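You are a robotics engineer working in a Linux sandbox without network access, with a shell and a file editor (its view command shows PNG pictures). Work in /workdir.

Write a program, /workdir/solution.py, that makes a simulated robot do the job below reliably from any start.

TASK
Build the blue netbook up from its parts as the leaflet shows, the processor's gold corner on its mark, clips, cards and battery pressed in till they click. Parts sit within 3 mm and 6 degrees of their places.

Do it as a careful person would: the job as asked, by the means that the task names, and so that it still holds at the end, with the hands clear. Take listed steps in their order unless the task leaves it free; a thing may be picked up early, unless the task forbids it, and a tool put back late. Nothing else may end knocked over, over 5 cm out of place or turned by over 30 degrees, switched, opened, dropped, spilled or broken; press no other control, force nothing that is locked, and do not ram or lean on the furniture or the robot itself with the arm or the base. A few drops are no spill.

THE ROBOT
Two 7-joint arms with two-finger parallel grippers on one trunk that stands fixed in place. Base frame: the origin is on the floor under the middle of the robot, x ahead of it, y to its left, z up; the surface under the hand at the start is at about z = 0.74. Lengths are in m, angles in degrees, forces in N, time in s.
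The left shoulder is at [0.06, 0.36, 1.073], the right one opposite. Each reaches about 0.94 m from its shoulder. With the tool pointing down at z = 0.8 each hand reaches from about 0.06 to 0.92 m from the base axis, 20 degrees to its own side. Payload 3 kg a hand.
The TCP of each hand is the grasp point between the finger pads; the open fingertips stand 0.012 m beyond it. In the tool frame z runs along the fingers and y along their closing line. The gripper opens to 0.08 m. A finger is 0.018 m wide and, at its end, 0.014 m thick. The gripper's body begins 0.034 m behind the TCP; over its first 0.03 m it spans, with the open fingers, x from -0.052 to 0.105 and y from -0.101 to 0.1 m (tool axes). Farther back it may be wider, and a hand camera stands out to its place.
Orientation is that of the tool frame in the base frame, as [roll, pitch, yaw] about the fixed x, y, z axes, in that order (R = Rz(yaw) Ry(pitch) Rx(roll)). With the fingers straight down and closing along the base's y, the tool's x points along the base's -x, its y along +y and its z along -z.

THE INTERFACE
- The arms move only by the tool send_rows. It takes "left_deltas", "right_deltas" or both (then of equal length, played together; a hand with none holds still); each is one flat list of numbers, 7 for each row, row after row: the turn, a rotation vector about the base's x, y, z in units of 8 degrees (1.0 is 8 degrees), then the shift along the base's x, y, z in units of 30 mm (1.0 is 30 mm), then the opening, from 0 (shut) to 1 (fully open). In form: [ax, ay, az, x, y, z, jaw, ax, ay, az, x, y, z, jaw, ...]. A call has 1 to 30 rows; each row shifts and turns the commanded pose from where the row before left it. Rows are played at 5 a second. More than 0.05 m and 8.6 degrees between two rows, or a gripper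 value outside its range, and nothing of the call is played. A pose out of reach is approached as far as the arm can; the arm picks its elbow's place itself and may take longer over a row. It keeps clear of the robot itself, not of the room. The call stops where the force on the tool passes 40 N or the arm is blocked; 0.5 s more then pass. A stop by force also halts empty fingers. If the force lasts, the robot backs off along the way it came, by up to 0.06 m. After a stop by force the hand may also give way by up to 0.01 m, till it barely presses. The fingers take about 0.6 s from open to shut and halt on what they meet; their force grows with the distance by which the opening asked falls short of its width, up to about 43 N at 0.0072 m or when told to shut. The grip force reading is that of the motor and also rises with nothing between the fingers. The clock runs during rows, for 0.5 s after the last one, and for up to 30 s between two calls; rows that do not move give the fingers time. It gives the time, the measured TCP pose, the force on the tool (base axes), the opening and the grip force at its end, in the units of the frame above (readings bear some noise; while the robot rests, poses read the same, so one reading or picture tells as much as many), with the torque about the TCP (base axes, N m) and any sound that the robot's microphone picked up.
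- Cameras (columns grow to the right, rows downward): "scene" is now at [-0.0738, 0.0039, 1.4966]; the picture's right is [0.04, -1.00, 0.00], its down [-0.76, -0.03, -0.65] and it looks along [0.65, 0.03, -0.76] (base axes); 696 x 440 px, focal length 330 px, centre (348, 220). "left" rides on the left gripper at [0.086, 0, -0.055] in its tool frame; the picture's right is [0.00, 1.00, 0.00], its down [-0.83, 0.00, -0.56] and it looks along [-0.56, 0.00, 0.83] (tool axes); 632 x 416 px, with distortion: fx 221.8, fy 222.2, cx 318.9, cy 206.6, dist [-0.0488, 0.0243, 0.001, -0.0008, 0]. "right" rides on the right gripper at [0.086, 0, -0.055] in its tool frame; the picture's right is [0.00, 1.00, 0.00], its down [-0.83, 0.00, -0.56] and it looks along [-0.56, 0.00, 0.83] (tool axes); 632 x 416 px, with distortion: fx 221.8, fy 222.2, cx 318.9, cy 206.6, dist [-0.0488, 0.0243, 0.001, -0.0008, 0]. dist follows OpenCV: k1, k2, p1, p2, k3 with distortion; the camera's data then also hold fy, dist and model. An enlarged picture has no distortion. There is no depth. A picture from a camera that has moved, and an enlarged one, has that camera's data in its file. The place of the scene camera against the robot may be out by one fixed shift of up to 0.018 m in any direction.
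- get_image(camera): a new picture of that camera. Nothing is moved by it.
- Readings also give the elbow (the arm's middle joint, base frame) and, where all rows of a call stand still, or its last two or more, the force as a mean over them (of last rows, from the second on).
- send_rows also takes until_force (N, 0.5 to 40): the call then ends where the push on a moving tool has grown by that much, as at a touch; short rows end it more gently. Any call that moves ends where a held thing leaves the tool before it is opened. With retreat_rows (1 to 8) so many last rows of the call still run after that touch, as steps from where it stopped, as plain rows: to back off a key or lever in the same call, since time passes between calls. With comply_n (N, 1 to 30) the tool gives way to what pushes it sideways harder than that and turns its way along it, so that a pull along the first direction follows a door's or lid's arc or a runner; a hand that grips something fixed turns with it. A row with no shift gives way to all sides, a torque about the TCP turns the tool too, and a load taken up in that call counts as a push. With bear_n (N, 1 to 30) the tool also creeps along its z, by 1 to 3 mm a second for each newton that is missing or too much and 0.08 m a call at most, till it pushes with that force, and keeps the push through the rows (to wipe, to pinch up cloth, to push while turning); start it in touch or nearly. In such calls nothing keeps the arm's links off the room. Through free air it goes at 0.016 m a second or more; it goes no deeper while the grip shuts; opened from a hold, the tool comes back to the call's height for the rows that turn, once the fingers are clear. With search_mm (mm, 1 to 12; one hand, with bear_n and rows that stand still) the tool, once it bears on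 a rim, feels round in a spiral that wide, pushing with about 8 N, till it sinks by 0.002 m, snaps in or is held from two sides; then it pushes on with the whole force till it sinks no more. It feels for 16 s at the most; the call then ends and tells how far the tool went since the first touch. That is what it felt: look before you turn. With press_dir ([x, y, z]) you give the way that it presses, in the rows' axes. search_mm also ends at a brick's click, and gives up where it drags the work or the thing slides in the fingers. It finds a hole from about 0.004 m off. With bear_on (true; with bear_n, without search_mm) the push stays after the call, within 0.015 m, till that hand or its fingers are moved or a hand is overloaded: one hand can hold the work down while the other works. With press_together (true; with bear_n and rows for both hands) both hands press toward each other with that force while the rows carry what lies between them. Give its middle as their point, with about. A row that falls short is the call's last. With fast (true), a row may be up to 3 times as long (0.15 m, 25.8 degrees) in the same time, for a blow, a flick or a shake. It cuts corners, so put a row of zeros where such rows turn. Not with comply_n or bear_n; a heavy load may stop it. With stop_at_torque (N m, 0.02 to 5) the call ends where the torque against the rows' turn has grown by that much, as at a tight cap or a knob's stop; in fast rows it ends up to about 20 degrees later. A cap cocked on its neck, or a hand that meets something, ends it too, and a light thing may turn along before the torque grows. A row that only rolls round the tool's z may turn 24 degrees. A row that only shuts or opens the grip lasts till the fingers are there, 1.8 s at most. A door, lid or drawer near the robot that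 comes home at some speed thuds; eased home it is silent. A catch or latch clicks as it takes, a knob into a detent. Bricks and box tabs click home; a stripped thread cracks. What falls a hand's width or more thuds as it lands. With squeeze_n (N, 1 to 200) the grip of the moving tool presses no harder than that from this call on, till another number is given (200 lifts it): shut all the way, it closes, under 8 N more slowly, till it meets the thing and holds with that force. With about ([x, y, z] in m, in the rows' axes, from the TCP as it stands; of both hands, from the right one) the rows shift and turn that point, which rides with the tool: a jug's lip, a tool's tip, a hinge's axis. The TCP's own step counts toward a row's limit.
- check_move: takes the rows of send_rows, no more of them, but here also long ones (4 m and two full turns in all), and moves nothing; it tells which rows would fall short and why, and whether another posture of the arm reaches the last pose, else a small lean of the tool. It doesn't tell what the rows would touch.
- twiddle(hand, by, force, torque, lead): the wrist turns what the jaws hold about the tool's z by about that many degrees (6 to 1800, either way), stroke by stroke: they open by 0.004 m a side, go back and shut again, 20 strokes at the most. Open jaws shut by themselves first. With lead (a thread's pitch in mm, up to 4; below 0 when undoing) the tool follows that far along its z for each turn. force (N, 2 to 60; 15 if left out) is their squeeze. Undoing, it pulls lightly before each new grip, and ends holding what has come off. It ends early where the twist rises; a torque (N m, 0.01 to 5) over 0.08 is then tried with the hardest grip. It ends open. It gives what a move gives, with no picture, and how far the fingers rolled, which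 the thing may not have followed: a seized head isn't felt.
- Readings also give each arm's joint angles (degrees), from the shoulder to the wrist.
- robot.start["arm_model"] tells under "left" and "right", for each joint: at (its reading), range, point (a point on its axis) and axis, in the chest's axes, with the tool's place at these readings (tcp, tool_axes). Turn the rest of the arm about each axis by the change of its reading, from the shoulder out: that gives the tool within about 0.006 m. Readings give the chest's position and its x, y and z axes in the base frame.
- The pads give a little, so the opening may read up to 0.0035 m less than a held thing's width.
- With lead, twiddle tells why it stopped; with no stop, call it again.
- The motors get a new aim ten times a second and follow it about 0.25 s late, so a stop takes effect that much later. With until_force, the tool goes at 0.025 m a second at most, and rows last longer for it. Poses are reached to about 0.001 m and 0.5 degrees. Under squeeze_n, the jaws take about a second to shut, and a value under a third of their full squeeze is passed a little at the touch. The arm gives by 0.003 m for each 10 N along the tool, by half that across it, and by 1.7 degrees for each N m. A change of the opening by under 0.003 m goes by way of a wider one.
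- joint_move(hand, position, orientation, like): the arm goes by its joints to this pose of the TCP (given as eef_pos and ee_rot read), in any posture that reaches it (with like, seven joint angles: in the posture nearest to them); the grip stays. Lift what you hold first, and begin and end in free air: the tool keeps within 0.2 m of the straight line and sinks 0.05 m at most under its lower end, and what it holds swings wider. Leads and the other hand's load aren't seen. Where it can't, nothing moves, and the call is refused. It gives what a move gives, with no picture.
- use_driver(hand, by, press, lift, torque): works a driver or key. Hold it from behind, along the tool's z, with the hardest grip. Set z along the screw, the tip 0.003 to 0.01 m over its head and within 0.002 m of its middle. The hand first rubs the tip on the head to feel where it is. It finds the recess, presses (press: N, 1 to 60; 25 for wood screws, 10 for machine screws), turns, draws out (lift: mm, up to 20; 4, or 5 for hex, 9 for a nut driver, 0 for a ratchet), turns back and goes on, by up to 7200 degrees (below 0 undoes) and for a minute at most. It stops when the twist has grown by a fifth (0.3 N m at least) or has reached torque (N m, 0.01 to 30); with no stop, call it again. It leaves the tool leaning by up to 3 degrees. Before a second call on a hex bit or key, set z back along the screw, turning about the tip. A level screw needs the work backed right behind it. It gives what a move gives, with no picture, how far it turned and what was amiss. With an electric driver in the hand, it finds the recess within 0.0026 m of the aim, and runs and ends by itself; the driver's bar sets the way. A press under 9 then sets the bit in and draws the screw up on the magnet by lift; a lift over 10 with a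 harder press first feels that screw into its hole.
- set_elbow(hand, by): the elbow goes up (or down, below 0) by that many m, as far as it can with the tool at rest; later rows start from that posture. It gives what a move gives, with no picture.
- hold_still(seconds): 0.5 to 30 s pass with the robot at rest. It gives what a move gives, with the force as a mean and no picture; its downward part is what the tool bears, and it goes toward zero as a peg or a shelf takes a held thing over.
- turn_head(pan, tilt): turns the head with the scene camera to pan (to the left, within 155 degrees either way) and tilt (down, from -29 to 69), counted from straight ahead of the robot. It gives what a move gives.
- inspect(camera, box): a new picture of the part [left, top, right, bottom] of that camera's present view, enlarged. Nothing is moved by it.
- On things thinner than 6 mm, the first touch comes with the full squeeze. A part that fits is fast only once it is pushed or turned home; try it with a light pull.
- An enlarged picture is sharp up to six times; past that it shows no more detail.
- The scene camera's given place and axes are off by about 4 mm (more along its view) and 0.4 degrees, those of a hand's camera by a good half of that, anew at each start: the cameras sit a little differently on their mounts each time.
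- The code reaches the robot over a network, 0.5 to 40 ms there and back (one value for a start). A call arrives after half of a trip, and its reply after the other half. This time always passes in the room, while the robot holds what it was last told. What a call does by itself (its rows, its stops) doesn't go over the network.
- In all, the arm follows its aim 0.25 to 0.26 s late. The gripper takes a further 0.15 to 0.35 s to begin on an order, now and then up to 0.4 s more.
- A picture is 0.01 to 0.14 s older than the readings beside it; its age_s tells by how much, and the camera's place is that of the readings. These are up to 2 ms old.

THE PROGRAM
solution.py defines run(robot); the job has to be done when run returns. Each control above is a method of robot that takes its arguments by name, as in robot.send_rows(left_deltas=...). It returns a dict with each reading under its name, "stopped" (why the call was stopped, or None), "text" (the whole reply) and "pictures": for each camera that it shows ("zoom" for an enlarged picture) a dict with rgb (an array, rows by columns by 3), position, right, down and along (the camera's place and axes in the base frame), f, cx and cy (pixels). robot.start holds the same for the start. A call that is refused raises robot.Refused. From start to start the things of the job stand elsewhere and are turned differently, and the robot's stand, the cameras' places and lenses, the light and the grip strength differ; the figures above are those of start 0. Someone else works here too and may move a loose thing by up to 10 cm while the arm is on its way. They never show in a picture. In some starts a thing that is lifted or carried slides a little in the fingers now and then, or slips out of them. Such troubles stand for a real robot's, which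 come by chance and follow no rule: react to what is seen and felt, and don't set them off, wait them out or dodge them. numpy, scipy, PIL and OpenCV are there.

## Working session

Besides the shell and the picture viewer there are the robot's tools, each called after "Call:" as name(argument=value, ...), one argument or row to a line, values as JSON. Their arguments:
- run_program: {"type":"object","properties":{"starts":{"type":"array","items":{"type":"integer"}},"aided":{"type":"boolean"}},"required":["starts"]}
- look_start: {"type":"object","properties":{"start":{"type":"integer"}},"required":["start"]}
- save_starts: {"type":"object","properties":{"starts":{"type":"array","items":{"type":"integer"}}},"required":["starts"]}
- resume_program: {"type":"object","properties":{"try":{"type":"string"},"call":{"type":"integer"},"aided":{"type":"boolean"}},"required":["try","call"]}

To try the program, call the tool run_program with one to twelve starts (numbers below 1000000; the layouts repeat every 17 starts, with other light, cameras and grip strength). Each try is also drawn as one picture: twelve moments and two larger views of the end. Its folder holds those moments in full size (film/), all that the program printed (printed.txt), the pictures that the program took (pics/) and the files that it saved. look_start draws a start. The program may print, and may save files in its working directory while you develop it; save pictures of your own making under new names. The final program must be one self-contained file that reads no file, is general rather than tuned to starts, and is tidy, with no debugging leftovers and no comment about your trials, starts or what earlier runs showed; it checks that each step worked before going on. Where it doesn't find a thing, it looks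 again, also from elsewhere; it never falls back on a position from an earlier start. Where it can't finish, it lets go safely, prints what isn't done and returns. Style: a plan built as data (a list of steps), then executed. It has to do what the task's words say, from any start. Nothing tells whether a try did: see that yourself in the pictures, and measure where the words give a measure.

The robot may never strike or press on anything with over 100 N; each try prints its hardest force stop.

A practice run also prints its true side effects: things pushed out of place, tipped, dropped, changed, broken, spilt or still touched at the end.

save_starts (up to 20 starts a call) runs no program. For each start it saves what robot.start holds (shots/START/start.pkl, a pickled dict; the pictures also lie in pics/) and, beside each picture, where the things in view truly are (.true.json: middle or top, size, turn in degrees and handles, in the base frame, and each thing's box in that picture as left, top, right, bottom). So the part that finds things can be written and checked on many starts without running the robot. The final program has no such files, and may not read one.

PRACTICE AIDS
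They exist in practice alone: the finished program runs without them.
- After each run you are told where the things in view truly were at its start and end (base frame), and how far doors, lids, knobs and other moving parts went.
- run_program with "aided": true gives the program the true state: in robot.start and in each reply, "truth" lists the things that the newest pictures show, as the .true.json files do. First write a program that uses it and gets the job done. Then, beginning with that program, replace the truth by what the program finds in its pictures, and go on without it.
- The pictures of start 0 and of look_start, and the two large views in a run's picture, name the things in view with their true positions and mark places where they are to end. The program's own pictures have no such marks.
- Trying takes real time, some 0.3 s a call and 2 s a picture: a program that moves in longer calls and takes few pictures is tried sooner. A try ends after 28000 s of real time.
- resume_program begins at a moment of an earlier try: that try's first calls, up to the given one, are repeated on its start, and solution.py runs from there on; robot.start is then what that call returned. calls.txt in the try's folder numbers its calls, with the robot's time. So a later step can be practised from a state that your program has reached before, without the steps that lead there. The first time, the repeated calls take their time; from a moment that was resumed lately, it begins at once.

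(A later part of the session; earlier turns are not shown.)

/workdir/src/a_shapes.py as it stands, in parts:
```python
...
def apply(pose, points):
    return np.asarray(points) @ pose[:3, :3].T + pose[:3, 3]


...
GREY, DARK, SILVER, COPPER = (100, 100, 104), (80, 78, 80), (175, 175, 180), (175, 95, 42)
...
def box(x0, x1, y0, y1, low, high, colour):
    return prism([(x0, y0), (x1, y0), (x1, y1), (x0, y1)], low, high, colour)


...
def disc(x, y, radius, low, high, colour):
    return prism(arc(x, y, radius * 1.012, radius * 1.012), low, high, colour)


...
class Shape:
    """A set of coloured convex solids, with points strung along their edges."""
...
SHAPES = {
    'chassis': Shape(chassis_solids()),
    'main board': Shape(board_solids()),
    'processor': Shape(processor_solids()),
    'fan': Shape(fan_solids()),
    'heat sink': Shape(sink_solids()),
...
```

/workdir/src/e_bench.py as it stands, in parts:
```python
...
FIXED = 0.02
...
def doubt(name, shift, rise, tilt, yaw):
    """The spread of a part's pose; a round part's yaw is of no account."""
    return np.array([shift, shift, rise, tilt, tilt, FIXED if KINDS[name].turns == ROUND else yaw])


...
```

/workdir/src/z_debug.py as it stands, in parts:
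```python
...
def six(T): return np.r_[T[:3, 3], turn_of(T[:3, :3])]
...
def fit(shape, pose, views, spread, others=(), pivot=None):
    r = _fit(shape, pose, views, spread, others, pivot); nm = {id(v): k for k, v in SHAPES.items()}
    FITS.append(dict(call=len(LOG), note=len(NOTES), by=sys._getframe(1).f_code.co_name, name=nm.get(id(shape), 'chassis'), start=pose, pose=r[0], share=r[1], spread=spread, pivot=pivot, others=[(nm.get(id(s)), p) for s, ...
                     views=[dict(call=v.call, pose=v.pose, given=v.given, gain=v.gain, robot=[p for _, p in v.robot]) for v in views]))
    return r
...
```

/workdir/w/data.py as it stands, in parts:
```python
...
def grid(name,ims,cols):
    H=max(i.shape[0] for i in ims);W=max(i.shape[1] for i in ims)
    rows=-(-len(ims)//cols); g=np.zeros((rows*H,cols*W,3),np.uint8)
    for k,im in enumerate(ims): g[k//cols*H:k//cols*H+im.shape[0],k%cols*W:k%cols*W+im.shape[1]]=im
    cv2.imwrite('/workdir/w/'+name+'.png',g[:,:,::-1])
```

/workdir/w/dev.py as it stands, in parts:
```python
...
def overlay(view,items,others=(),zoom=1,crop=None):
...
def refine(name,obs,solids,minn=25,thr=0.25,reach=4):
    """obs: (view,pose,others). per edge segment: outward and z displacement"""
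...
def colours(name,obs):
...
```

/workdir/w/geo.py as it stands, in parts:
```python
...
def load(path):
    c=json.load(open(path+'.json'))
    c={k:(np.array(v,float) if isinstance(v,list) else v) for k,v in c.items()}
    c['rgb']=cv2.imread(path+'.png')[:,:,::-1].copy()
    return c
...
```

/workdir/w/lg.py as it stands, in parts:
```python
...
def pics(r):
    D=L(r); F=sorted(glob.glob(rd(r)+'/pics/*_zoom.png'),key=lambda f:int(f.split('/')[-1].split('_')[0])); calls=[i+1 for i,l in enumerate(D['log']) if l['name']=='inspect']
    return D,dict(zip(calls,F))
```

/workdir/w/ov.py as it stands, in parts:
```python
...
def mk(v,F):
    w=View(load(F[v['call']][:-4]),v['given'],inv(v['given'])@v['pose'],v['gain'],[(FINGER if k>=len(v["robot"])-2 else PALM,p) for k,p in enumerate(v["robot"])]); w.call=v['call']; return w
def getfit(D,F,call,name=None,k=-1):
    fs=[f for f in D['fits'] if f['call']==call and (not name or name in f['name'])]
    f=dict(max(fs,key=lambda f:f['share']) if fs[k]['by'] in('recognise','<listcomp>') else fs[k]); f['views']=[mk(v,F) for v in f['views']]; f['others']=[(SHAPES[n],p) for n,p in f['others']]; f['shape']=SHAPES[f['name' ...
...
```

```bash
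cd /workdir/w && cat lg.py && export OMP_NUM_THREADS=1 && python3 ov.py 016_16 253:heat p249 p247 p253 2>&1 | tail -3; ls ../runs/016_start16/pics | sed -n 150,175p
```

```text
import pickle,sys,glob,numpy as np
np.set_printoptions(suppress=True,precision=2,linewidth=250)
def rd(r): return glob.glob(f'/workdir/runs/{r}')[0] if glob.glob(f'/workdir/runs/{r}') else glob.glob(f'/workdir/runs/{r.replace("_","_start")}')[0]
def L(r): return pickle.load(open(rd(r)+'/log.pkl','rb'))
def pics(r):
    D=L(r); F=sorted(glob.glob(rd(r)+'/pics/*_zoom.png'),key=lambda f:int(f.split('/')[-1].split('_')[0])); calls=[i+1 for i,l in enumerate(D['log']) if l['name']=='inspect']
    return D,dict(zip(calls,F))
    if a[0]=='p': ims.append(load(F[int(a[1:])][:-4])['rgb']); continue
                                  ~^^^^^^^^^^^^
KeyError: 247
271_zoom.png
275_zoom.json
275_zoom.png
276_zoom.json
276_zoom.png
279_zoom.json
279_zoom.png
282_zoom.json
282_zoom.png
286_zoom.json
286_zoom.png
291_zoom.json
291_zoom.png
294_zoom.json
294_zoom.png
298_zoom.json
298_zoom.png
302_zoom.json
302_zoom.png
306_zoom.json
306_zoom.png
310_zoom.json
310_zoom.png
314_zoom.json
314_zoom.png
317_zoom.json
```

```bash
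cd /workdir/w && export OMP_NUM_THREADS=1 && cat > t18.py <<'E'
from ov import *
D,F=pics('016_16')
f=getfit(D,F,253,'heat'); g=getfit(D,F,249,'heat'); h=getfit(D,F,341,'heat')
ims=[np.clip(v.rgb,0,255).astype(np.uint8) for v in f['views']+g['views']+h['views'][:1]]
grid('a',[cv2.resize(i,None,fx=1.4,fy=1.4,interpolation=cv2.INTER_CUBIC) for i in ims],2)
E
python3 t18.py
```

```text
(no output)
```

View /workdir/w/a.png

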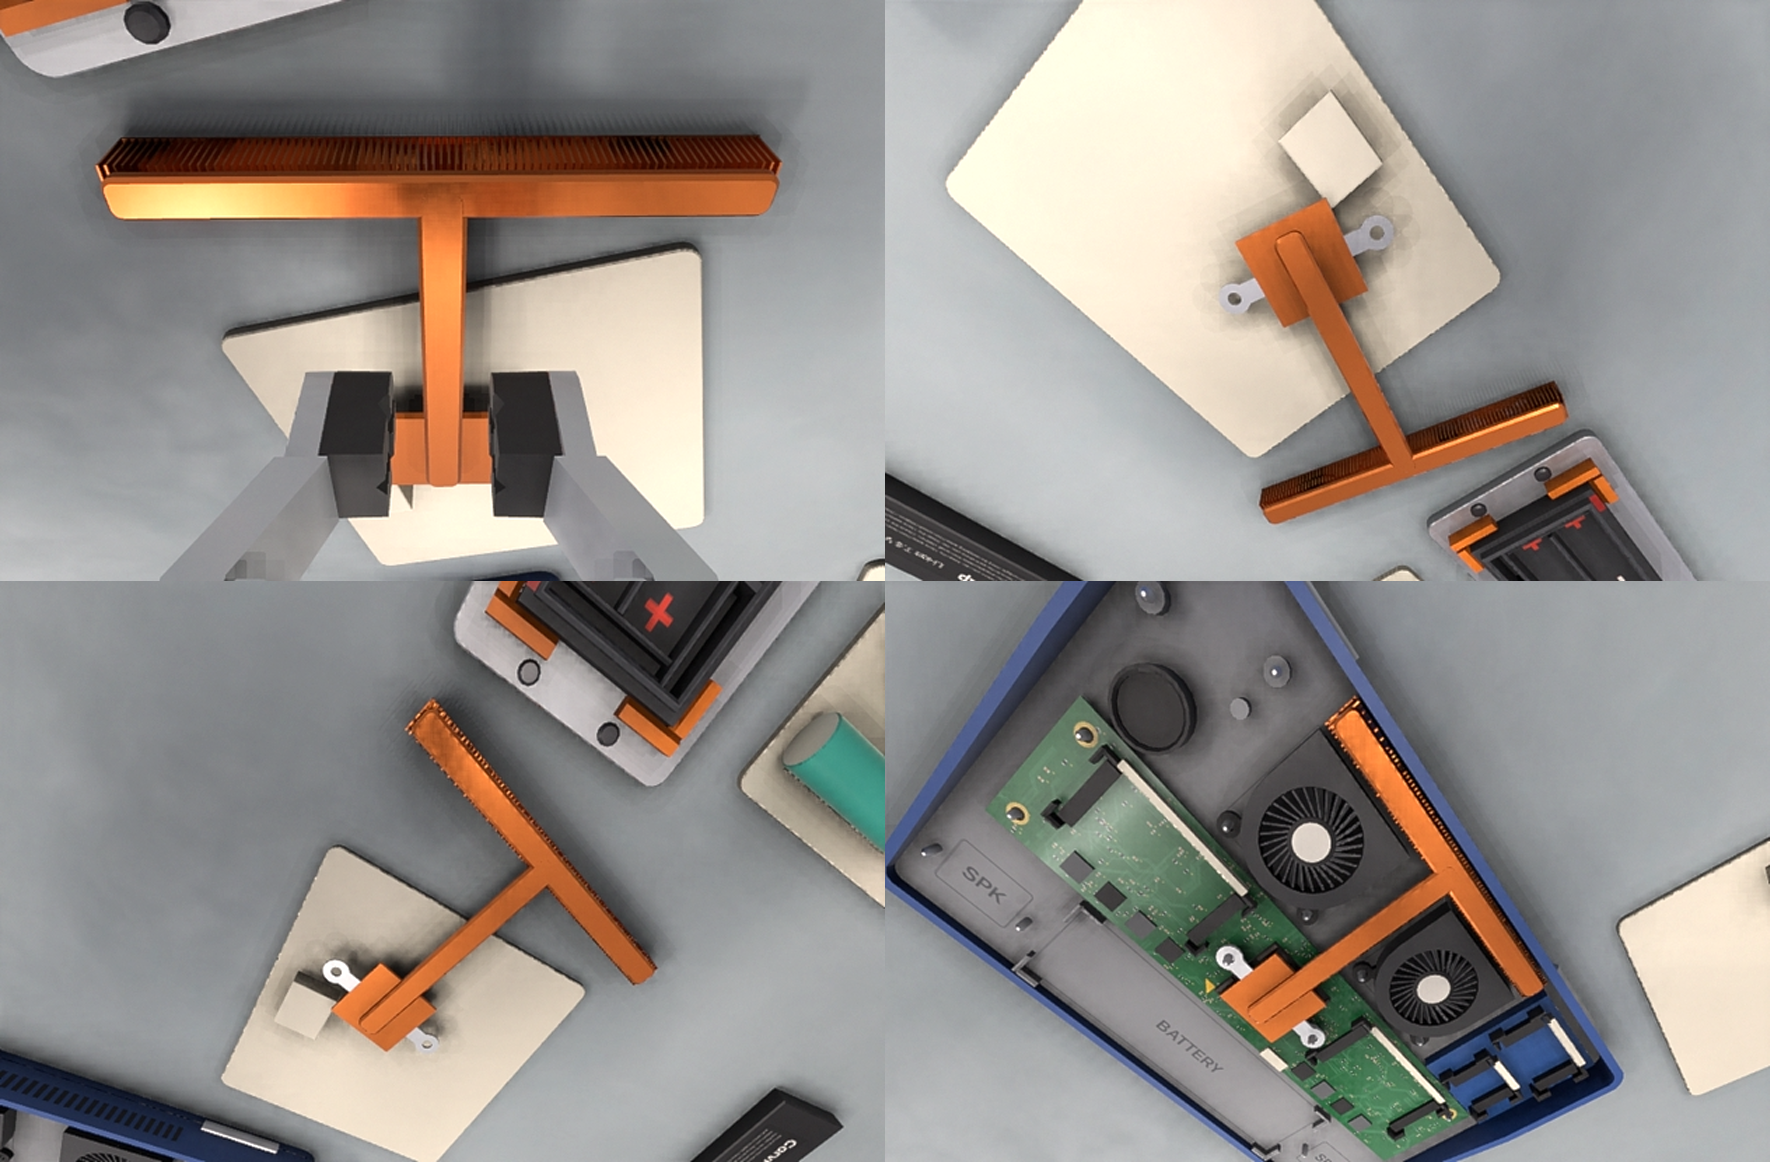

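```bash
cd /workdir/w && export OMP_NUM_THREADS=1 && cat > t19.py <<'E'
from ov import *
import pickle,os
def collect(name,runs,by=('recognise','<listcomp>','take','aim'),minshare=0.25):
    out=[]
    for r in runs:
        D,F=pics(r); seen=set()
        for f in D['fits']:
            if f['name']!=name or f['by'] not in by or f['share']<minshare: continue
            if f['spread'][2]>3.5 or (f['by']!='take' and len(f['views'])<2): continue
            key=(f['call'],len(f['views']))
            fs=[g for g in D['fits'] if (g['call'],len(g['views']))==key and g['name']==name and g['by']==f['by']]
            if key in seen: continue
            seen.add(key); g=dict(max(fs,key=lambda g:g['share']))
            g['views']=[mk(v,F) for v in g['views']]; g['others']=[(SHAPES[n],p) for n,p in g['others']]; g['run']=r; out.append(g)
    return out
R=['016_16','016_8','016_1','016_4','016_7','016_11']
if __name__=='__main__':
    fs=[f for f in collect('heat sink',R) if f['call']>100]
    print(len(fs))
    FIN=(120,58,25)
    def sink():
        solids = [box(-16, 16, -16, 16, 0, 2, COPPER), box(-4.5, 4.5, -12, 90, 2, 5, COPPER),
              box(-64, 64, 86, 95, 2, 5, COPPER), box(-66, 66, 84.7, 96.5, -8.7, 2, FIN)]
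        for s in (-1, 1):
            solids += [box(16 * s, 26 * s, -3.5, 3.5, 0, 1.6, SILVER), disc(26 * s, 0, 5.3, 0, 1.6, SILVER)]
        return solids
    SHAPES['heat sink']=S=Shape(sink()); obs=[]
    for f in fs:
        p,s=fit(S,f['pose'],f['views'],f['spread'],f['others'],f['pivot'])
        print(f['run'],f['call'],f['by'],len(f['views']),'%.2f -> %.2f'%(f['share'],s),six(inv(f['pose'])@p))
        if len(f['views'])==3 or f['by']!='take': obs+=[(v,p,f['others']) for v in f['views']]
    refine('heat sink',obs,sink()); colours('heat sink',obs[::3])
E
python3 t19.py
```

```text
48
016_16 249 recognise 2 0.69 -> 0.64 [ 0.53 -0.82 -1.89  1.75  0.49  0.56]
016_16 253 take 3 0.62 -> 0.59 [ 0.02 -0.15 -0.3   0.07 -0.42 -0.06]
016_16 253 take 1 0.29 -> 0.40 [-0.04  1.44  0.   -0.    0.   -0.03]
016_16 260 recognise 2 0.58 -> 0.52 [ 0.15 -0.31 -0.52  0.47  0.2  -0.01]
016_16 264 take 3 0.59 -> 0.52 [ 0.04 -0.15 -0.15 -0.25  0.04 -0.04]
016_16 264 take 1 0.33 -> 0.44 [-0.37  1.18 -0.   -0.   -0.   -0.38]
016_16 271 recognise 2 0.58 -> 0.52 [ 0.2  -0.33 -0.62  0.38  0.1   0.05]
016_16 275 take 3 0.61 -> 0.52 [ 0.03 -0.17 -0.16 -0.23  0.06 -0.09]
016_16 275 take 1 0.33 -> 0.43 [-0.07  1.37  0.   -0.    0.   -0.08]
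016_16 282 recognise 2 0.58 -> 0.53 [ 0.18 -0.34 -0.52  0.45  0.15 -0.04]
016_16 287 take 3 0.61 -> 0.53 [ 0.09 -0.17 -0.16 -0.26 -0.02  0.02]
016_16 287 take 1 0.57 -> 0.46 [-0.27  0.07  0.   -0.   -0.   -0.28]
016_16 310 recognise 2 0.71 -> 0.61 [ 0.11 -0.44 -0.57  0.86  0.15  0.31]
016_16 314 take 3 0.66 -> 0.59 [ 0.11 -0.21 -0.36  0.37 -0.18  0.09]
016_16 314 take 1 0.39 -> 0.42 [ 0.37  1.77 -0.    0.    0.    0.35]
016_16 325 aim 2 0.73 -> 0.48 [ 0.02 -0.03 -0.28 -1.09 -0.1   0.08]
016_16 329 aim 2 0.68 -> 0.48 [-0.06  0.    0.03 -0.04 -0.14 -0.05]
016_16 341 recognise 2 0.74 -> 0.66 [ 0.01 -0.85 -1.07  0.98 -0.17  0.02]
016_8 283 recognise 2 0.75 -> 0.58 [-0.08 -0.52 -0.76  1.23  0.57  0.23]
016_8 286 take 3 0.75 -> 0.59 [-0.03  0.08  0.12  0.22  0.39  0.05]
016_8 286 take 1 0.66 -> 0.56 [ 0.06 -0.   -0.    0.    0.    0.05]
016_8 297 aim 2 0.91 -> 0.73 [ 0.01 -0.04  0.02  0.43  0.21  0.08]
016_8 301 aim 2 0.78 -> 0.67 [ 0.01 -0.   -0.02  0.51  0.09  0.05]
016_8 312 recognise 2 0.71 -> 0.69 [ 0.03  0.01  0.05  1.22 -0.1  -0.1 ]
016_1 258 recognise 2 0.66 -> 0.59 [-0.1  -0.18  0.67 -0.16 -0.7  -0.19]
016_1 262 take 3 0.72 -> 0.59 [-0.01 -0.28  0.22  0.28 -0.72 -0.13]
016_1 262 take 1 0.73 -> 0.52 [ 0.01 -0.53 -0.   -0.    0.   -0.24]
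016_1 272 aim 2 0.82 -> 0.69 [-0.01  0.01 -0.09  0.27  0.1  -0.04]
016_1 276 aim 2 0.74 -> 0.61 [-0.03 -0.   -0.05  0.49 -0.16 -0.14]
016_1 290 recognise 2 0.67 -> 0.58 [-0.03 -0.02  0.06  1.27  0.    0.01]
016_4 266 recognise 2 0.58 -> 0.58 [-0.07 -0.41  0.55  1.11 -0.72 -0.16]
016_4 270 take 3 0.60 -> 0.58 [-0.03  0.18  0.05  0.31 -0.05 -0.18]
016_4 270 take 1 0.52 -> 0.43 [ 0.01 -0.4  -0.    0.   -0.    0.62]
016_4 282 aim 2 0.86 -> 0.69 [-0.03 -0.08  0.01  0.35 -0.05  0.02]
016_4 286 aim 2 0.75 -> 0.59 [-0.03 -0.06  0.06  0.5  -0.15 -0.04]
016_4 298 recognise 2 0.68 -> 0.67 [ 0.03  0.07 -0.12  1.25 -0.02 -0.01]
016_7 229 recognise 2 0.72 -> 0.67 [ 0.25 -0.22 -0.74  0.73 -0.37  0.2 ]
016_7 233 take 3 0.77 -> 0.67 [ 0.03 -0.16 -0.25  0.3  -0.13  0.15]
016_7 233 take 1 0.78 -> 0.60 [-0.09 -0.01 -0.   -0.    0.    0.21]
016_7 243 aim 2 0.83 -> 0.68 [-0.    0.01 -0.08  0.34 -0.03 -0.03]
016_7 247 aim 2 0.72 -> 0.57 [-0.01  0.   -0.05  0.44 -0.01 -0.07]
016_7 259 recognise 2 0.74 -> 0.60 [-0.07 -0.01 -0.06  1.16 -0.06  0.16]
016_11 279 recognise 2 0.65 -> 0.62 [0.18 0.19 0.56 0.65 0.12 0.08]
016_11 283 take 3 0.60 -> 0.58 [0.18 0.2  0.52 0.79 0.47 0.  ]
016_11 283 take 1 0.48 -> 0.43 [-0.05  2.48  0.    0.    0.   -0.11]
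016_11 293 aim 2 0.84 -> 0.64 [ 0.01  0.04 -0.15  0.38  0.05  0.08]
016_11 297 aim 2 0.70 -> 0.52 [ 0.    0.06 -0.14  0.36  0.11  0.17]
016_11 311 recognise 2 0.70 -> 0.54 [-0.06 -0.11 -0.22  0.56  0.78  0.1 ]
 0 b +X at [16.  0.  0.] n=147 ok=0.75 out -0.02 up 0.33 rms 0.31
 0 b +Y at [ 0. 16.  0.] n=271 ok=0.31 out 0.43 up 0.59 rms 0.29
 0 b -X at [-16.   0.   0.] n=245 ok=0.60 out 0.19 up 0.41 rms 0.58
 0 b -Y at [  0. -16.   0.] n=442 ok=0.85 out 0.02 up 0.86 rms 0.12
 1 t +X at [ 4.5 39.   5. ] n=2254 ok=0.83 out 0.43 up 0.42 rms 0.40
 1 t -X at [-4.5 39.   5. ] n=2372 ok=0.82 out 0.32 up 0.37 rms 0.30
 1 t -Y at [  0. -12.   5.] n=112 ok=0.92 out -0.34 up 0.16 rms 0.27
 1 b +X at [ 4.5 39.   2. ] n=670 ok=0.54 out -0.05 up -1.10 rms 0.34
 1 b -X at [-4.5 39.   2. ] n=1083 ok=0.42 out 0.04 up -0.22 rms 0.23
 1 b -Y at [  0. -12.   2.] n=84 ok=0.46 out -0.32 up 1.06 rms 0.29
 2 t +X at [64.  90.5  5. ] n=344 ok=0.86 out 0.10 up 0.66 rms 0.29
 2 t -Y at [ 0. 86.  5.] n=3715 ok=0.95 out 0.39 up -0.50 rms 0.30
 2 b +Y at [ 0. 95.  2.] n=1144 ok=0.62 out -0.11 up -1.13 rms 0.28
 2 b -X at [-64.   90.5   2. ] n=96 ok=0.94 out -0.33 up -7.33 rms 0.28
 2 b -Y at [ 0. 86.  2.] n=2638 ok=0.36 out 0.47 up -1.07 rms 0.36
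 3 t -X at [-66.   90.6   2. ] n=288 ok=0.98 out -0.13 up 0.28 rms 0.34
 3 t -Y at [ 0.  84.7  2. ] n=3444 ok=0.71 out -0.02 up 1.11 rms 0.75
 3 b +Y at [ 0.  96.5 -8.7] n=1007 ok=0.67 out -0.52 up -0.13 rms 0.27
 3 b -X at [-66.   90.6  -8.7] n=80 ok=0.79 out -0.85 up -3.33 rms 0.16
 4 t +X at [-16.    0.    1.6] n=84 ok=1.00 out -0.21 up 1.23 rms 0.19
 4 t -Y at [-21.   -3.5   1.6] n=124 ok=0.96 out 0.14 up -0.33 rms 0.23
 4 b +Y at [-21.    3.5   0. ] n=29 ok=0.31
 4 b -Y at [-21.   -3.5   0. ] n=56 ok=0.79 out 0.18 up 1.82 rms 0.14
 5 t -Y at [-26.   -4.8   1.6] n=152 ok=1.00 out 0.06 up -0.65 rms 0.15
 5 b +Y at [-26.    4.8   0. ] n=60 ok=0.48 out 0.07 up -0.05 rms 0.21
 5 b -Y at [-26.   -4.8   0. ] n=64 ok=0.86 out -0.11 up -0.26 rms 0.15
 6 t +Y at [21.   3.5  1.6] n=137 ok=1.00 out 0.27 up -0.24 rms 0.19
 6 t -Y at [21.  -3.5  1.6] n=130 ok=0.98 out 0.10 up -0.48 rms 0.17
 6 b +Y at [21.   3.5  0. ] n=31 ok=0.48 out -0.83 up -2.73 rms 0.38
 7 t -Y at [26.  -4.8  1.6] n=156 ok=1.00 out 0.08 up -0.42 rms 0.13
 7 b +Y at [26.   4.8  0. ] n=76 ok=0.45 out 0.13 up -0.63 rms 0.23
 7 b -Y at [26.  -4.8  0. ] n=72 ok=0.71 out -0.00 up 0.51 rms 0.09
   colour (22, 21, 22) 20 [17. 20. 19.] +- [11. 10. 10.]
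   colour (50, 24, 10) 23 [67. 31. 13.] +- [19. 11.  9.]
   colour (52, 51, 52) 18 [54. 53. 53.] +- [12. 11. 11.]
   colour (165, 167, 168) 29 [161. 164. 166.] +- [15. 16. 15.]
   colour (175, 95, 42) 29 [184.  97.  46.] +- [45. 26. 13.]
   colour (175, 175, 180) 26 [184. 178. 180.] +- [54. 52. 49.]
   colour (26, 24, 26) 15 [34. 33. 33.] +- [8. 8. 8.]
   colour (29, 38, 59) 19 [27. 36. 59.] +- [9. 9. 9.]
   colour (34, 33, 34) 14 [19. 19. 19.] +- [6. 6. 7.]
   colour (80, 78, 80) 15 [61. 59. 60.] +- [19. 17. 17.]
   colour (120, 58, 25) 10 [117.  54.  33.] +- [47. 47. 38.]
   colour (138, 135, 136) 17 [120. 116. 118.] +- [23. 22. 22.]
   colour (74, 40, 18) 9 [94. 44. 13.] +- [9. 7. 7.]
   colour (58, 105, 68) 16 [ 61. 110.  76.] +- [21. 18. 19.]
   colour (70, 90, 140) 16 [ 65.  85. 132.] +- [17. 16. 20.]
   colour (100, 97, 92) 10 [69. 66. 63.] +- [18. 17. 13.]
   colour (100, 100, 104) 12 [96. 96. 97.] +- [11. 10. 10.]
   colour (238, 230, 220) 14 [211. 199. 187.] +- [27. 26. 25.]
   colour (195, 160, 85) 4 [186. 170. 105.] +- [27. 26. 17.]
   colour (245, 195, 60) 7 [195. 151.  60.] +- [25. 24. 18.]
   colour (42, 42, 44) 2 [21. 36. 28.] +- [ 2. 12.  5.]
   colour (75, 55, 40) 7 [46. 43. 37.] +- [4. 6. 6.]
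   colour (83, 25, 23) 3 [96. 34. 32.] +- [8. 4. 3.]
   colour (198, 60, 55) 1 [255.  77.  70.] +- [0. 0. 0.]
```

```bash
cd /workdir/w && export OMP_NUM_THREADS=1 && grep -h -A12 '"heat sink"' ../shots/0/pics/*scene*.true.json | tr -d ' \n' | cut -c1-300; echo; cat > t20.py <<'E'
from t19 import *
fs=[f for f in collect('heat sink',R) if f['call']>100]
pickle.dump([(f['run'],f['call'],f['by']) for f in fs],open('/tmp/x.pkl','wb'))
sel=[f for f in fs if (f['run'],f['call'],len(f['views'])) in [('016_16',253,3),('016_11',283,3),('016_8',286,3),('016_8',297,2)]]
ims=[]
for f in sel:
    v=f['views'][-1]
    im=overlay(v,[(f['shape'],f['pose'])],f['others'],zoom=1.6); ims.append(im)
grid('a',ims,2)
E
python3 t20.py
```

```text
Traceback (most recent call last):
  File "/workdir/w/t20.py", line 8, in <module>
    im=overlay(v,[(f['shape'],f['pose'])],f['others'],zoom=1.6); ims.append(im)
                   ~^^^^^^^^^
KeyError: 'shape'
```

View /workdir/w/a.png

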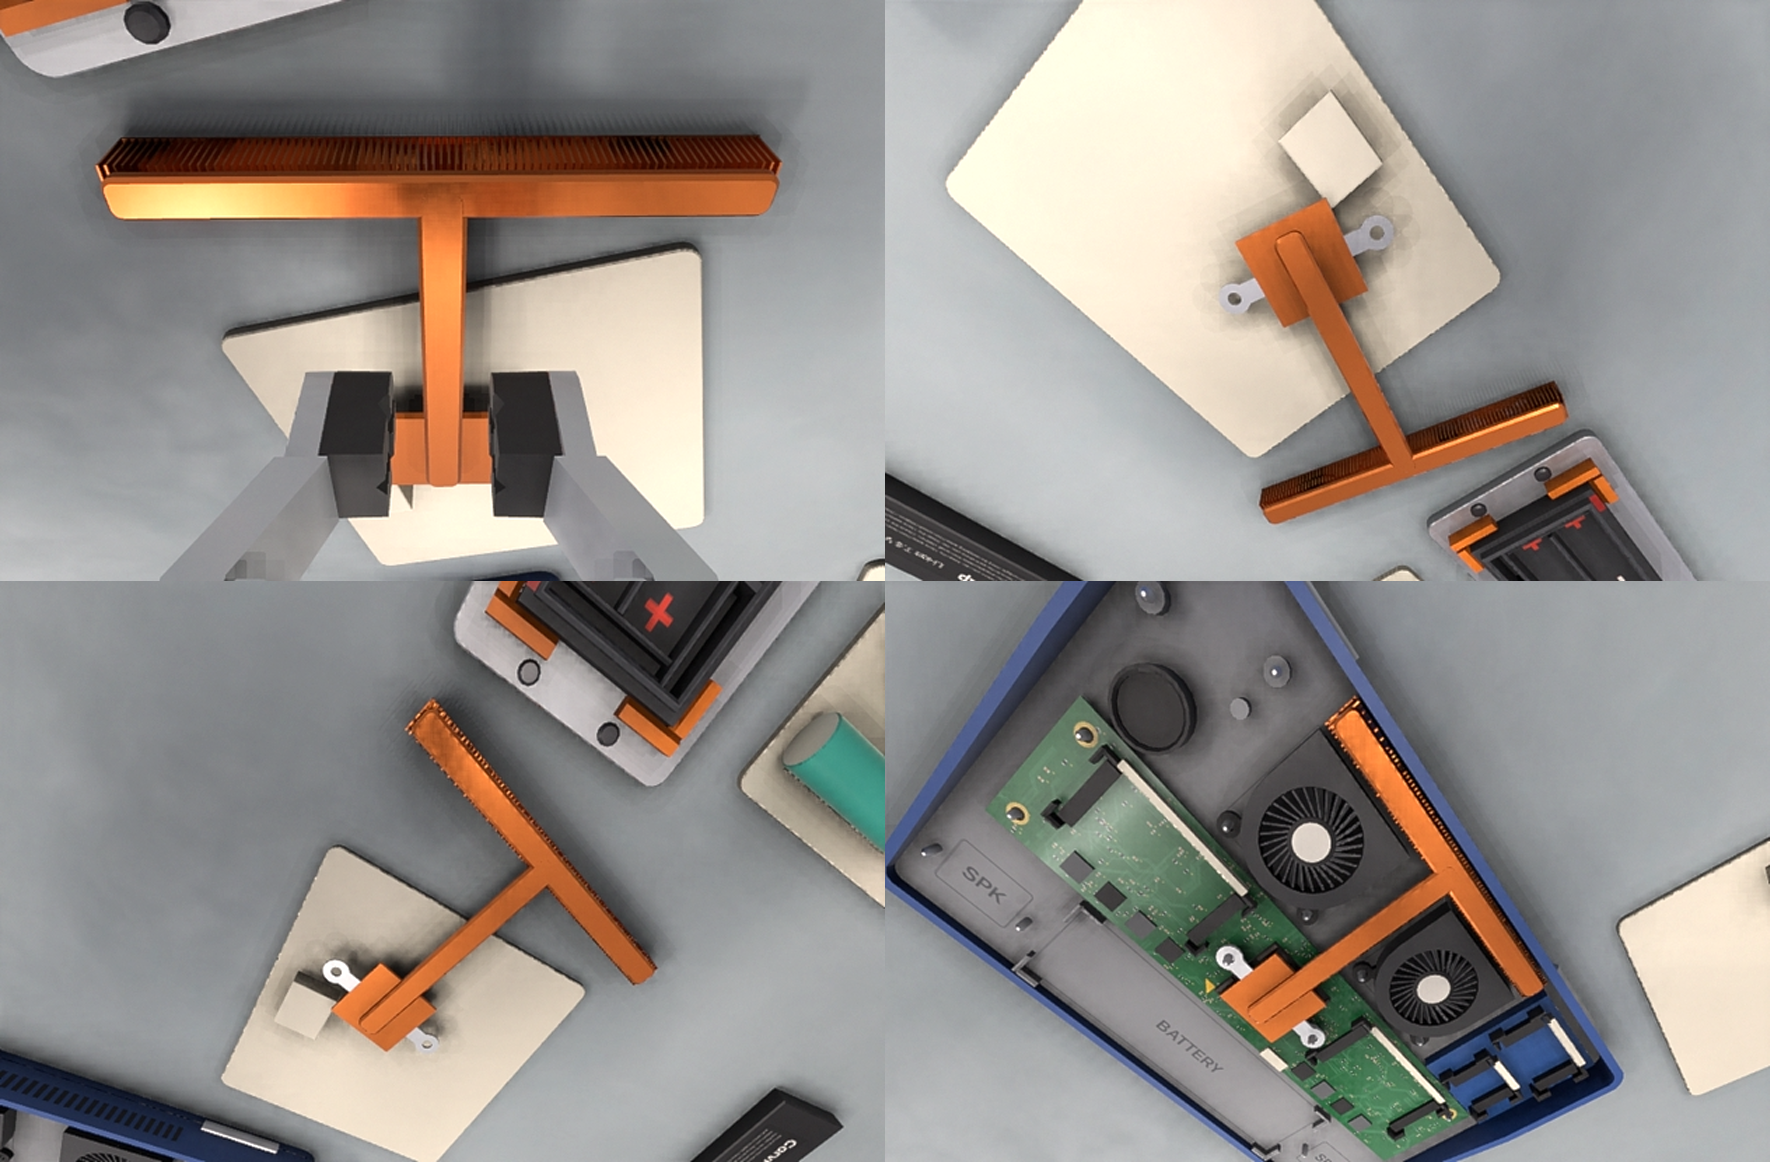

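```bash
cd /workdir/w && export OMP_NUM_THREADS=1 && cat > t20.py <<'E'
from t19 import *
import multiprocessing as mp
fs=[f for f in collect('heat sink',R) if f['call']>100]
sel=[f for f in fs if (len(f['views'])==3 and f['call'] not in (264,275,287)) or (f['by']=='recognise' and (f['run'],f['call']) in [('016_16',341),('016_8',312),('016_1',290),('016_4',298)]) or (f['by']=='aim' and (f['run'],f['call']) in [('016_8',297),('016_4',282),('016_11',293)])]
def sink(p):
    pw,pt,bx,b0,b1,fx,f0,f1,ft,fb,pb=p
    solids = [box(-16, 16, -16, 16, 0, 2, COPPER), box(-pw, pw, -12, 90, pb, pt, COPPER),
          box(-bx, bx, b0, b1, pb, pt, COPPER), box(-fx, fx, f0, f1, fb, ft, (130,62,28))]
    for s in (-1, 1):
        solids += [box(16 * s, 26 * s, -3.5, 3.5, 0, 1.6, SILVER), disc(26 * s, 0, 5.3, 0, 1.6, SILVER)]
    return solids
def one(a):
    p,i=a; f=sel[i]; S=Shape(sink(p))
    pose,s=fit(S,f['pose'],f['views'],np.maximum(f['spread'],1) if f['by']=='take' else f['spread'],f['others'],f['pivot'])
    if f['by']=='take':
        s2=fit(S,pose,f['views'][-1:],doubt('heat sink',.8,FIXED,FIXED,.5),f['others'])[1]; return [s,s2]
    return [s,s]
if __name__=='__main__':
  with mp.Pool(2) as pool:
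    def ev(p): r=np.array(pool.map(one,[(p,i) for i in range(len(sel))])); return r.mean(),r
    p=np.array([5,5,64.3,85.6,95.4,66,84.5,96.5,2.5,-8.7,2.]); best,r=ev(p); print(best,r.T,flush=True); t0=time.time()
    for step in (1,.5,.3):
        for k in range(len(p)):
            for sgn in (1,-1):
                moved=False
                while time.time()-t0<520:
                    q=p.copy(); q[k]+=sgn*step*(.5 if k==0 else 1); b,rr=ev(q)
                    if b>best+.002: p,best,r,moved=q,b,rr,True
                    else: break
                if moved: break
        print(step,p,best,r.T,time.time()-t0,flush=True)
E
python3 t20.py
```

```text
0.6997673080882805 [[0.68 0.63 0.64 0.64 0.86 0.8  0.7  0.77 0.64 0.81 0.77 0.67 0.59 0.79]
 [0.62 0.56 0.64 0.61 0.86 0.8  0.75 0.77 0.48 0.81 0.77 0.68 0.44 0.79]]multiprocessing.pool.RemoteTraceback: 
"""
Traceback (most recent call last):
  File "/workdir/w/t20.py", line 13, in one
    p,i=a; f=sel[i]; S=Shape(sink(p))
                       ~~~~~^^^^^^^^^
  File "/workdir/src/a_shapes.py", line 205, in __init__
    hulls = [np.unique(ConvexHull(c).equations.round(5), axis=0) for c in corners]
                       ~~~~~~~~~~^^^
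  File "scipy/spatial/_qhull.pyx", line 2492, in scipy.spatial._qhull.ConvexHull.__init__
  File "scipy/spatial/_qhull.pyx", line 356, in scipy.spatial._qhull._Qhull.__init__
scipy.spatial._qhull.QhullError: QH6154 Qhull precision error: Initial simplex is flat (facet 1 is coplanar with the interior point)

While executing:  | qhull i Qt
Options selected for Qhull 2020.2.r 2020/08/31:
  run-id 69558635  incidence  Qtriangulate  _pre-merge  _zero-centrum
  _max-width 1e+02  Error-roundoff 8.7e-14  _one-merge 6.1e-13
  _near-inside 3e-12  Visible-distance 1.7e-13  U-max-coplanar 1.7e-13
  Width-outside 3.5e-13  _wide-facet 1e-12  _maxoutside 6.9e-13

The input to qhull appears to be less than 3 dimensional, or a
computation has overflowed.

Qhull could not construct a clearly convex simplex from points:
- p3(v4):    -5    90     4
- p2(v3):     5    90     4
- p1(v2):     5   -12     4
- p0(v1):    -5   -12     4

The center point is coplanar with a facet, or a vertex is coplanar
with a neighboring facet.  The maximum round off error for
computing distances is 8.7e-14.  The center point, facets and distances
to the center point are as follows:

center point        0       39        4

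facet p2 p1 p0 distance=    0
facet p3 p1 p0 distance=    0
facet p3 p2 p0 distance=    0
facet p3 p2 p1 distance=    0

These points either have a maximum or minimum x-coordinate, or
they maximize the determinant for k coordinates.  Trial points
are first selected from points that maximize a coordinate.

The min and max coordinates for each dimension are:
  0:        -5         5  difference=   10
  1:       -12        90  difference=  102
  2:         4         4  difference=    0

If the input should be full dimensional, you have several options that
may determine an initial simplex:
  - use 'QJ'  to joggle the input and make it full dimensional
  - use 'QbB' to scale the points to the unit cube
  - use 'QR0' to randomly rotate the input for different maximum points
  - use 'Qs'  to search all points for the initial simplex
  - use 'En'  to specify a maximum roundoff error less than 8.7e-14.
  - trace execution with 'T3' to see the determinant for each point.

If the input is lower dimensional:
  - use 'QJ' to joggle the input and make it full dimensional
  - use 'Qbk:0Bk:0' to delete coordinate k from the input.  You should
    pick the coordinate with the least range.  The hull will have the
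    correct topology.
  - determine the flat containing the points, rotate the points
    into a coordinate plane, and delete the other coordinates.
  - add one or more points to make the input full dimensional.

"""

The above exception was the direct cause of the following exception:

Traceback (most recent call last):
  File "/workdir/w/t20.py", line 27, in <module>
    q=p.copy(); q[k]+=sgn*step*(.5 if k==0 else 1); b,rr=ev(q)
                                                         ~~^^^
  File "/workdir/w/t20.py", line 20, in ev
    def ev(p): r=np.array(pool.map(one,[(p,i) for i in range(len(sel))])); return r.mean(),r
                          ~~~~~~~~^^^^^^^^^^^^^^^^^^^^^^^^^^^^^^^^^^^^^^
scipy.spatial._qhull.QhullError: QH6154 Qhull precision error: Initial simplex is flat (facet 1 is coplanar with the interior point)

While executing:  | qhull i Qt
Options selected for Qhull 2020.2.r 2020/08/31:
  run-id 69558635  incidence  Qtriangulate  _pre-merge  _zero-centrum
  _max-width 1e+02  Error-roundoff 8.7e-14  _one-merge 6.1e-13
  _near-inside 3e-12  Visible-distance 1.7e-13  U-max-coplanar 1.7e-13
  Width-outside 3.5e-13  _wide-facet 1e-12  _maxoutside 6.9e-13

The input to qhull appears to be less than 3 dimensional, or a
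computation has overflowed.

Qhull could not construct a clearly convex simplex from points:
- p3(v4):    -5    90     4
- p2(v3):     5    90     4
- p1(v2):     5   -12     4
- p0(v1):    -5   -12     4

The center point is coplanar with a facet, or a vertex is coplanar
with a neighboring facet.  The maximum round off error for
computing distances is 8.7e-14.  The center point, facets and distances
to the center point are as follows:

center point        0       39        4

facet p2 p1 p0 distance=    0
facet p3 p1 p0 distance=    0
facet p3 p2 p0 distance=    0
facet p3 p2 p1 distance=    0

These points either have a maximum or minimum x-coordinate, or
they maximize the determinant for k coordinates.  Trial points
are first selected from points that maximize a coordinate.

The min and max coordinates for each dimension are:
  0:        -5         5  difference=   10
  1:       -12        90  difference=  102
  2:         4         4  difference=    0

If the input should be full dimensional, you have several options that
may determine an initial simplex:
  - use 'QJ'  to joggle the input and make it full dimensional
  - use 'QbB' to scale the points to the unit cube
  - use 'QR0' to randomly rotate the input for different maximum points
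  - use 'Qs'  to search all points for the initial simplex
  - use 'En'  to specify a maximum roundoff error less than 8.7e-14.
  - trace execution with 'T3' to see the determinant for each point.

If the input is lower dimensional:
  - use 'QJ' to joggle the input and make it full dimensional
  - use 'Qbk:0Bk:0' to delete coordinate k from the input.  You should
    pick the coordinate with the least range.  The hull will have the
    correct topology.
  - determine the flat containing the points, rotate the points
    into a coordinate plane, and delete the other coordinates.
  - add one or more points to make the input full dimensional.
```

```bash
cd /workdir/w && export OMP_NUM_THREADS=1 && sed -i 's/; b,rr=ev(q)/\n                    if q[1]-q[10]<0.35: break\n                    b,rr=ev(q)/; s/p=np.array(\[5,5,64.3,85.6,95.4,66,84.5,96.5,2.5,-8.7,2.\])/p=np.array([5,4.4,64.3,85.6,95.4,66,84.5,96.5,2.5,-8.7,3.])/' t20.py && python3 t20.py 2>&1 | tail -12
```

```text
0.6716477274104757 [[0.62 0.59 0.68 0.71 0.82 0.83 0.63 0.76 0.61 0.79 0.77 0.64 0.54 0.71]
 [0.52 0.49 0.68 0.55 0.82 0.83 0.68 0.76 0.47 0.79 0.77 0.63 0.42 0.71]]
1 [ 5.   3.4 65.3 85.6 95.4 65.  83.5 96.5  2.5 -9.7  3. ] 0.7375732809386583 [[0.67 0.63 0.67 0.73 0.91 0.86 0.74 0.8  0.64 0.86 0.81 0.71 0.59 0.82]
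 [0.64 0.48 0.67 0.76 0.91 0.86 0.78 0.8  0.59 0.86 0.81 0.78 0.48 0.82]] 139.49562859535217
0.5 [  5.    3.4  65.3  85.6  95.4  65.   84.5  96.5   2.5 -10.2   3. ] 0.7576280412456685 [[0.7  0.67 0.66 0.82 0.91 0.85 0.72 0.79 0.69 0.86 0.8  0.75 0.61 0.83]
 [0.75 0.58 0.66 0.78 0.91 0.85 0.8  0.79 0.64 0.86 0.8  0.81 0.5  0.83]] 258.1974401473999
0.3 [  5.15   3.4   65.3   85.6   95.4   65.    84.5   96.5    2.5  -10.2    3.  ] 0.7620907228474136 [[0.71 0.68 0.66 0.82 0.91 0.86 0.73 0.81 0.68 0.85 0.82 0.75 0.62 0.82]
 [0.75 0.58 0.66 0.78 0.91 0.86 0.83 0.81 0.64 0.85 0.82 0.8  0.52 0.82]] 364.24086332321167
```

```bash
cd /workdir/w && export OMP_NUM_THREADS=1 && cat > t21.py <<'E'
from t20 import *
import json
p=[5.1,3.4,65.3,85.6,95.4,65,84.5,96.5,2.5,-10.2,3]
SHAPES['heat sink']=S=Shape(sink(p)); obs=[]
for f in fs:
    if f['by']=='aim' or len(f['views'])==1: continue
    q,s=fit(S,f['pose'],f['views'],np.maximum(f['spread'],2),f['others'],f['pivot'])
    print(f['run'],f['call'],f['by'],len(f['views']),'%.2f -> %.2f'%(f['share'],s),'z %.1f'%(q[2,3]-740),'pitch %.1f'%np.degrees(q[2,1]),'fin bottom %.1f'%(apply(q,[0,90,-10.2])[2]-740))
    obs+=[(v,q,f['others']) for v in f['views']]
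refine('heat sink',obs,sink(p))
for g in glob.glob('../shots/0/*/*true.json')+glob.glob('../shots/0/*true.json'):
    t=json.load(open(g)); t=t if isinstance(t,list) else t.get('things',t)
    print([x for x in t if 'sink' in str(x)][:1]); break
E
python3 t21.py
```

```text
016_16 249 recognise 2 0.69 -> 0.69 z 12.1 pitch -1.1 fin bottom 0.1
016_16 253 take 3 0.62 -> 0.70 z 11.5 pitch -0.5 fin bottom 0.6
016_16 260 recognise 2 0.58 -> 0.60 z 11.2 pitch -0.8 fin bottom -0.2
016_16 264 take 3 0.59 -> 0.63 z 11.6 pitch -0.7 fin bottom 0.4
016_16 271 recognise 2 0.58 -> 0.61 z 11.1 pitch -0.9 fin bottom -0.4
016_16 275 take 3 0.61 -> 0.63 z 11.5 pitch -0.6 fin bottom 0.4
016_16 282 recognise 2 0.58 -> 0.63 z 11.2 pitch -0.7 fin bottom -0.0
016_16 287 take 3 0.61 -> 0.66 z 11.4 pitch -0.5 fin bottom 0.4
016_16 310 recognise 2 0.71 -> 0.67 z 46.5 pitch -20.7 fin bottom 4.4
016_16 314 take 3 0.66 -> 0.67 z 45.9 pitch -20.1 fin bottom 4.7
016_16 341 recognise 2 0.74 -> 0.65 z 17.6 pitch -0.2 fin bottom 7.1
016_8 283 recognise 2 0.75 -> 0.79 z 8.3 pitch 2.6 fin bottom 2.2
016_8 286 take 3 0.75 -> 0.83 z 8.4 pitch 2.7 fin bottom 2.6
016_8 312 recognise 2 0.71 -> 0.85 z 18.6 pitch 0.1 fin bottom 8.6
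016_1 258 recognise 2 0.66 -> 0.71 z 11.4 pitch 0.2 fin bottom 1.5
016_1 262 take 3 0.72 -> 0.73 z 12.3 pitch -0.3 fin bottom 1.5
016_1 290 recognise 2 0.67 -> 0.80 z 18.9 pitch 0.0 fin bottom 8.7
016_4 266 recognise 2 0.58 -> 0.66 z 0.7 pitch 8.6 fin bottom 4.1
016_4 270 take 3 0.60 -> 0.68 z 0.8 pitch 8.3 fin bottom 3.7
016_4 298 recognise 2 0.68 -> 0.81 z 18.4 pitch 0.3 fin bottom 8.6
016_7 229 recognise 2 0.72 -> 0.71 z 11.7 pitch -0.3 fin bottom 1.0
016_7 233 take 3 0.77 -> 0.75 z 12.0 pitch -0.3 fin bottom 1.2
016_7 259 recognise 2 0.74 -> 0.79 z 18.9 pitch 0.1 fin bottom 8.8
016_11 279 recognise 2 0.65 -> 0.67 z 2.1 pitch 7.5 fin bottom 3.8
016_11 283 take 3 0.60 -> 0.63 z 2.2 pitch 7.2 fin bottom 3.5
016_11 311 recognise 2 0.70 -> 0.78 z 18.4 pitch 0.5 fin bottom 8.9
 0 t +Y at [ 0. 16.  2.] n=519 ok=0.78 out 0.36 up -0.21 rms 0.23
 0 b +Y at [ 0. 16.  0.] n=239 ok=0.30 out 0.11 up -0.63 rms 0.21
 0 b -X at [-16.   0.   0.] n=240 ok=0.59 out 0.23 up 0.19 rms 0.61
 0 b -Y at [  0. -16.   0.] n=195 ok=0.82 out 0.06 up 1.80 rms 0.55
 1 t +X at [ 5.1 39.   3.4] n=1767 ok=0.81 out -0.00 up 0.76 rms 0.31
 2 t +X at [65.3 90.5  3.4] n=248 ok=0.94 out -0.03 up -0.65 rms 0.30
 3 t +X at [65.  90.5  2.5] n=44 ok=0.82 out 0.32 up -1.62 rms 0.26
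 3 t +Y at [ 0.  96.5  2.5] n=3191 ok=0.82 out -0.27 up 0.06 rms 0.16
 3 t -X at [-65.   90.5   2.5] n=37 ok=0.92 out 0.42 up -0.56 rms 0.36
 3 t -Y at [ 0.  84.5  2.5] n=2981 ok=0.87 out -0.59 up 1.08 rms 0.38
 3 b +Y at [  0.   96.5 -10.2] n=901 ok=0.69 out -0.64 up -0.71 rms 0.38
 3 b -X at [-65.   90.5 -10.2] n=74 ok=0.92 out 0.09 up -0.99 rms 0.75
 4 t +X at [-16.    0.    1.6] n=84 ok=1.00 out -0.16 up 0.80 rms 0.14
 4 t +Y at [-21.    3.5   1.6] n=88 ok=1.00 out 0.39 up 0.08 rms 0.26
 4 b +Y at [-21.    3.5   0. ] n=33 ok=0.30 out -1.15 up -3.20 rms 0.15
 5 t +Y at [-26.    4.8   1.6] n=106 ok=1.00 out 0.28 up -0.03 rms 0.20
 5 t -X at [-30.8   0.    1.6] n=83 ok=1.00 out 0.27 up -0.03 rms 0.19
 5 b +Y at [-26.    4.8   0. ] n=68 ok=0.44 out 0.14 up 0.20 rms 0.27
 5 b -X at [-30.8   0.    0. ] n=48 ok=0.81 out -0.25 up -1.71 rms 0.27
 5 b -Y at [-26.   -4.8   0. ] n=28 ok=0.93 out 0.17 up 1.18 rms 0.18
 6 t +Y at [21.   3.5  1.6] n=92 ok=1.00 out 0.39 up -0.05 rms 0.22
 6 t -X at [16.   0.   1.6] n=54 ok=1.00 out 0.10 up -0.43 rms 0.08
 6 t -Y at [21.  -3.5  1.6] n=66 ok=1.00 out 0.09 up -0.42 rms 0.25
 6 b +Y at [21.   3.5  0. ] n=35 ok=0.49 out 0.13 up -0.20 rms 0.27
 6 b -Y at [21.  -3.5  0. ] n=26 ok=0.85 out 0.01 up -1.28 rms 0.15
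 7 t +X at [30.8  0.   1.6] n=67 ok=0.97 out 0.34 up -0.16 rms 0.13
 7 b +X at [30.8  0.   0. ] n=27 ok=1.00 out -0.19 up -1.53 rms 0.14
 7 b +Y at [26.   4.8  0. ] n=77 ok=0.44 out 0.02 up -1.08 rms 0.23
 7 b -Y at [26.  -4.8  0. ] n=39 ok=0.69 out 0.15 up 0.84 rms 0.17
[{'name': 'copper heat sink', 'centre': [0.507, 0.366, 0.746], 'size': [0.132, 0.112, 0.015], 'yaw': 6.0, 'tilt': 5, 'foot_top_z': [0.734, 0.759], 'box': [203, 213, 250, 252]}]
```

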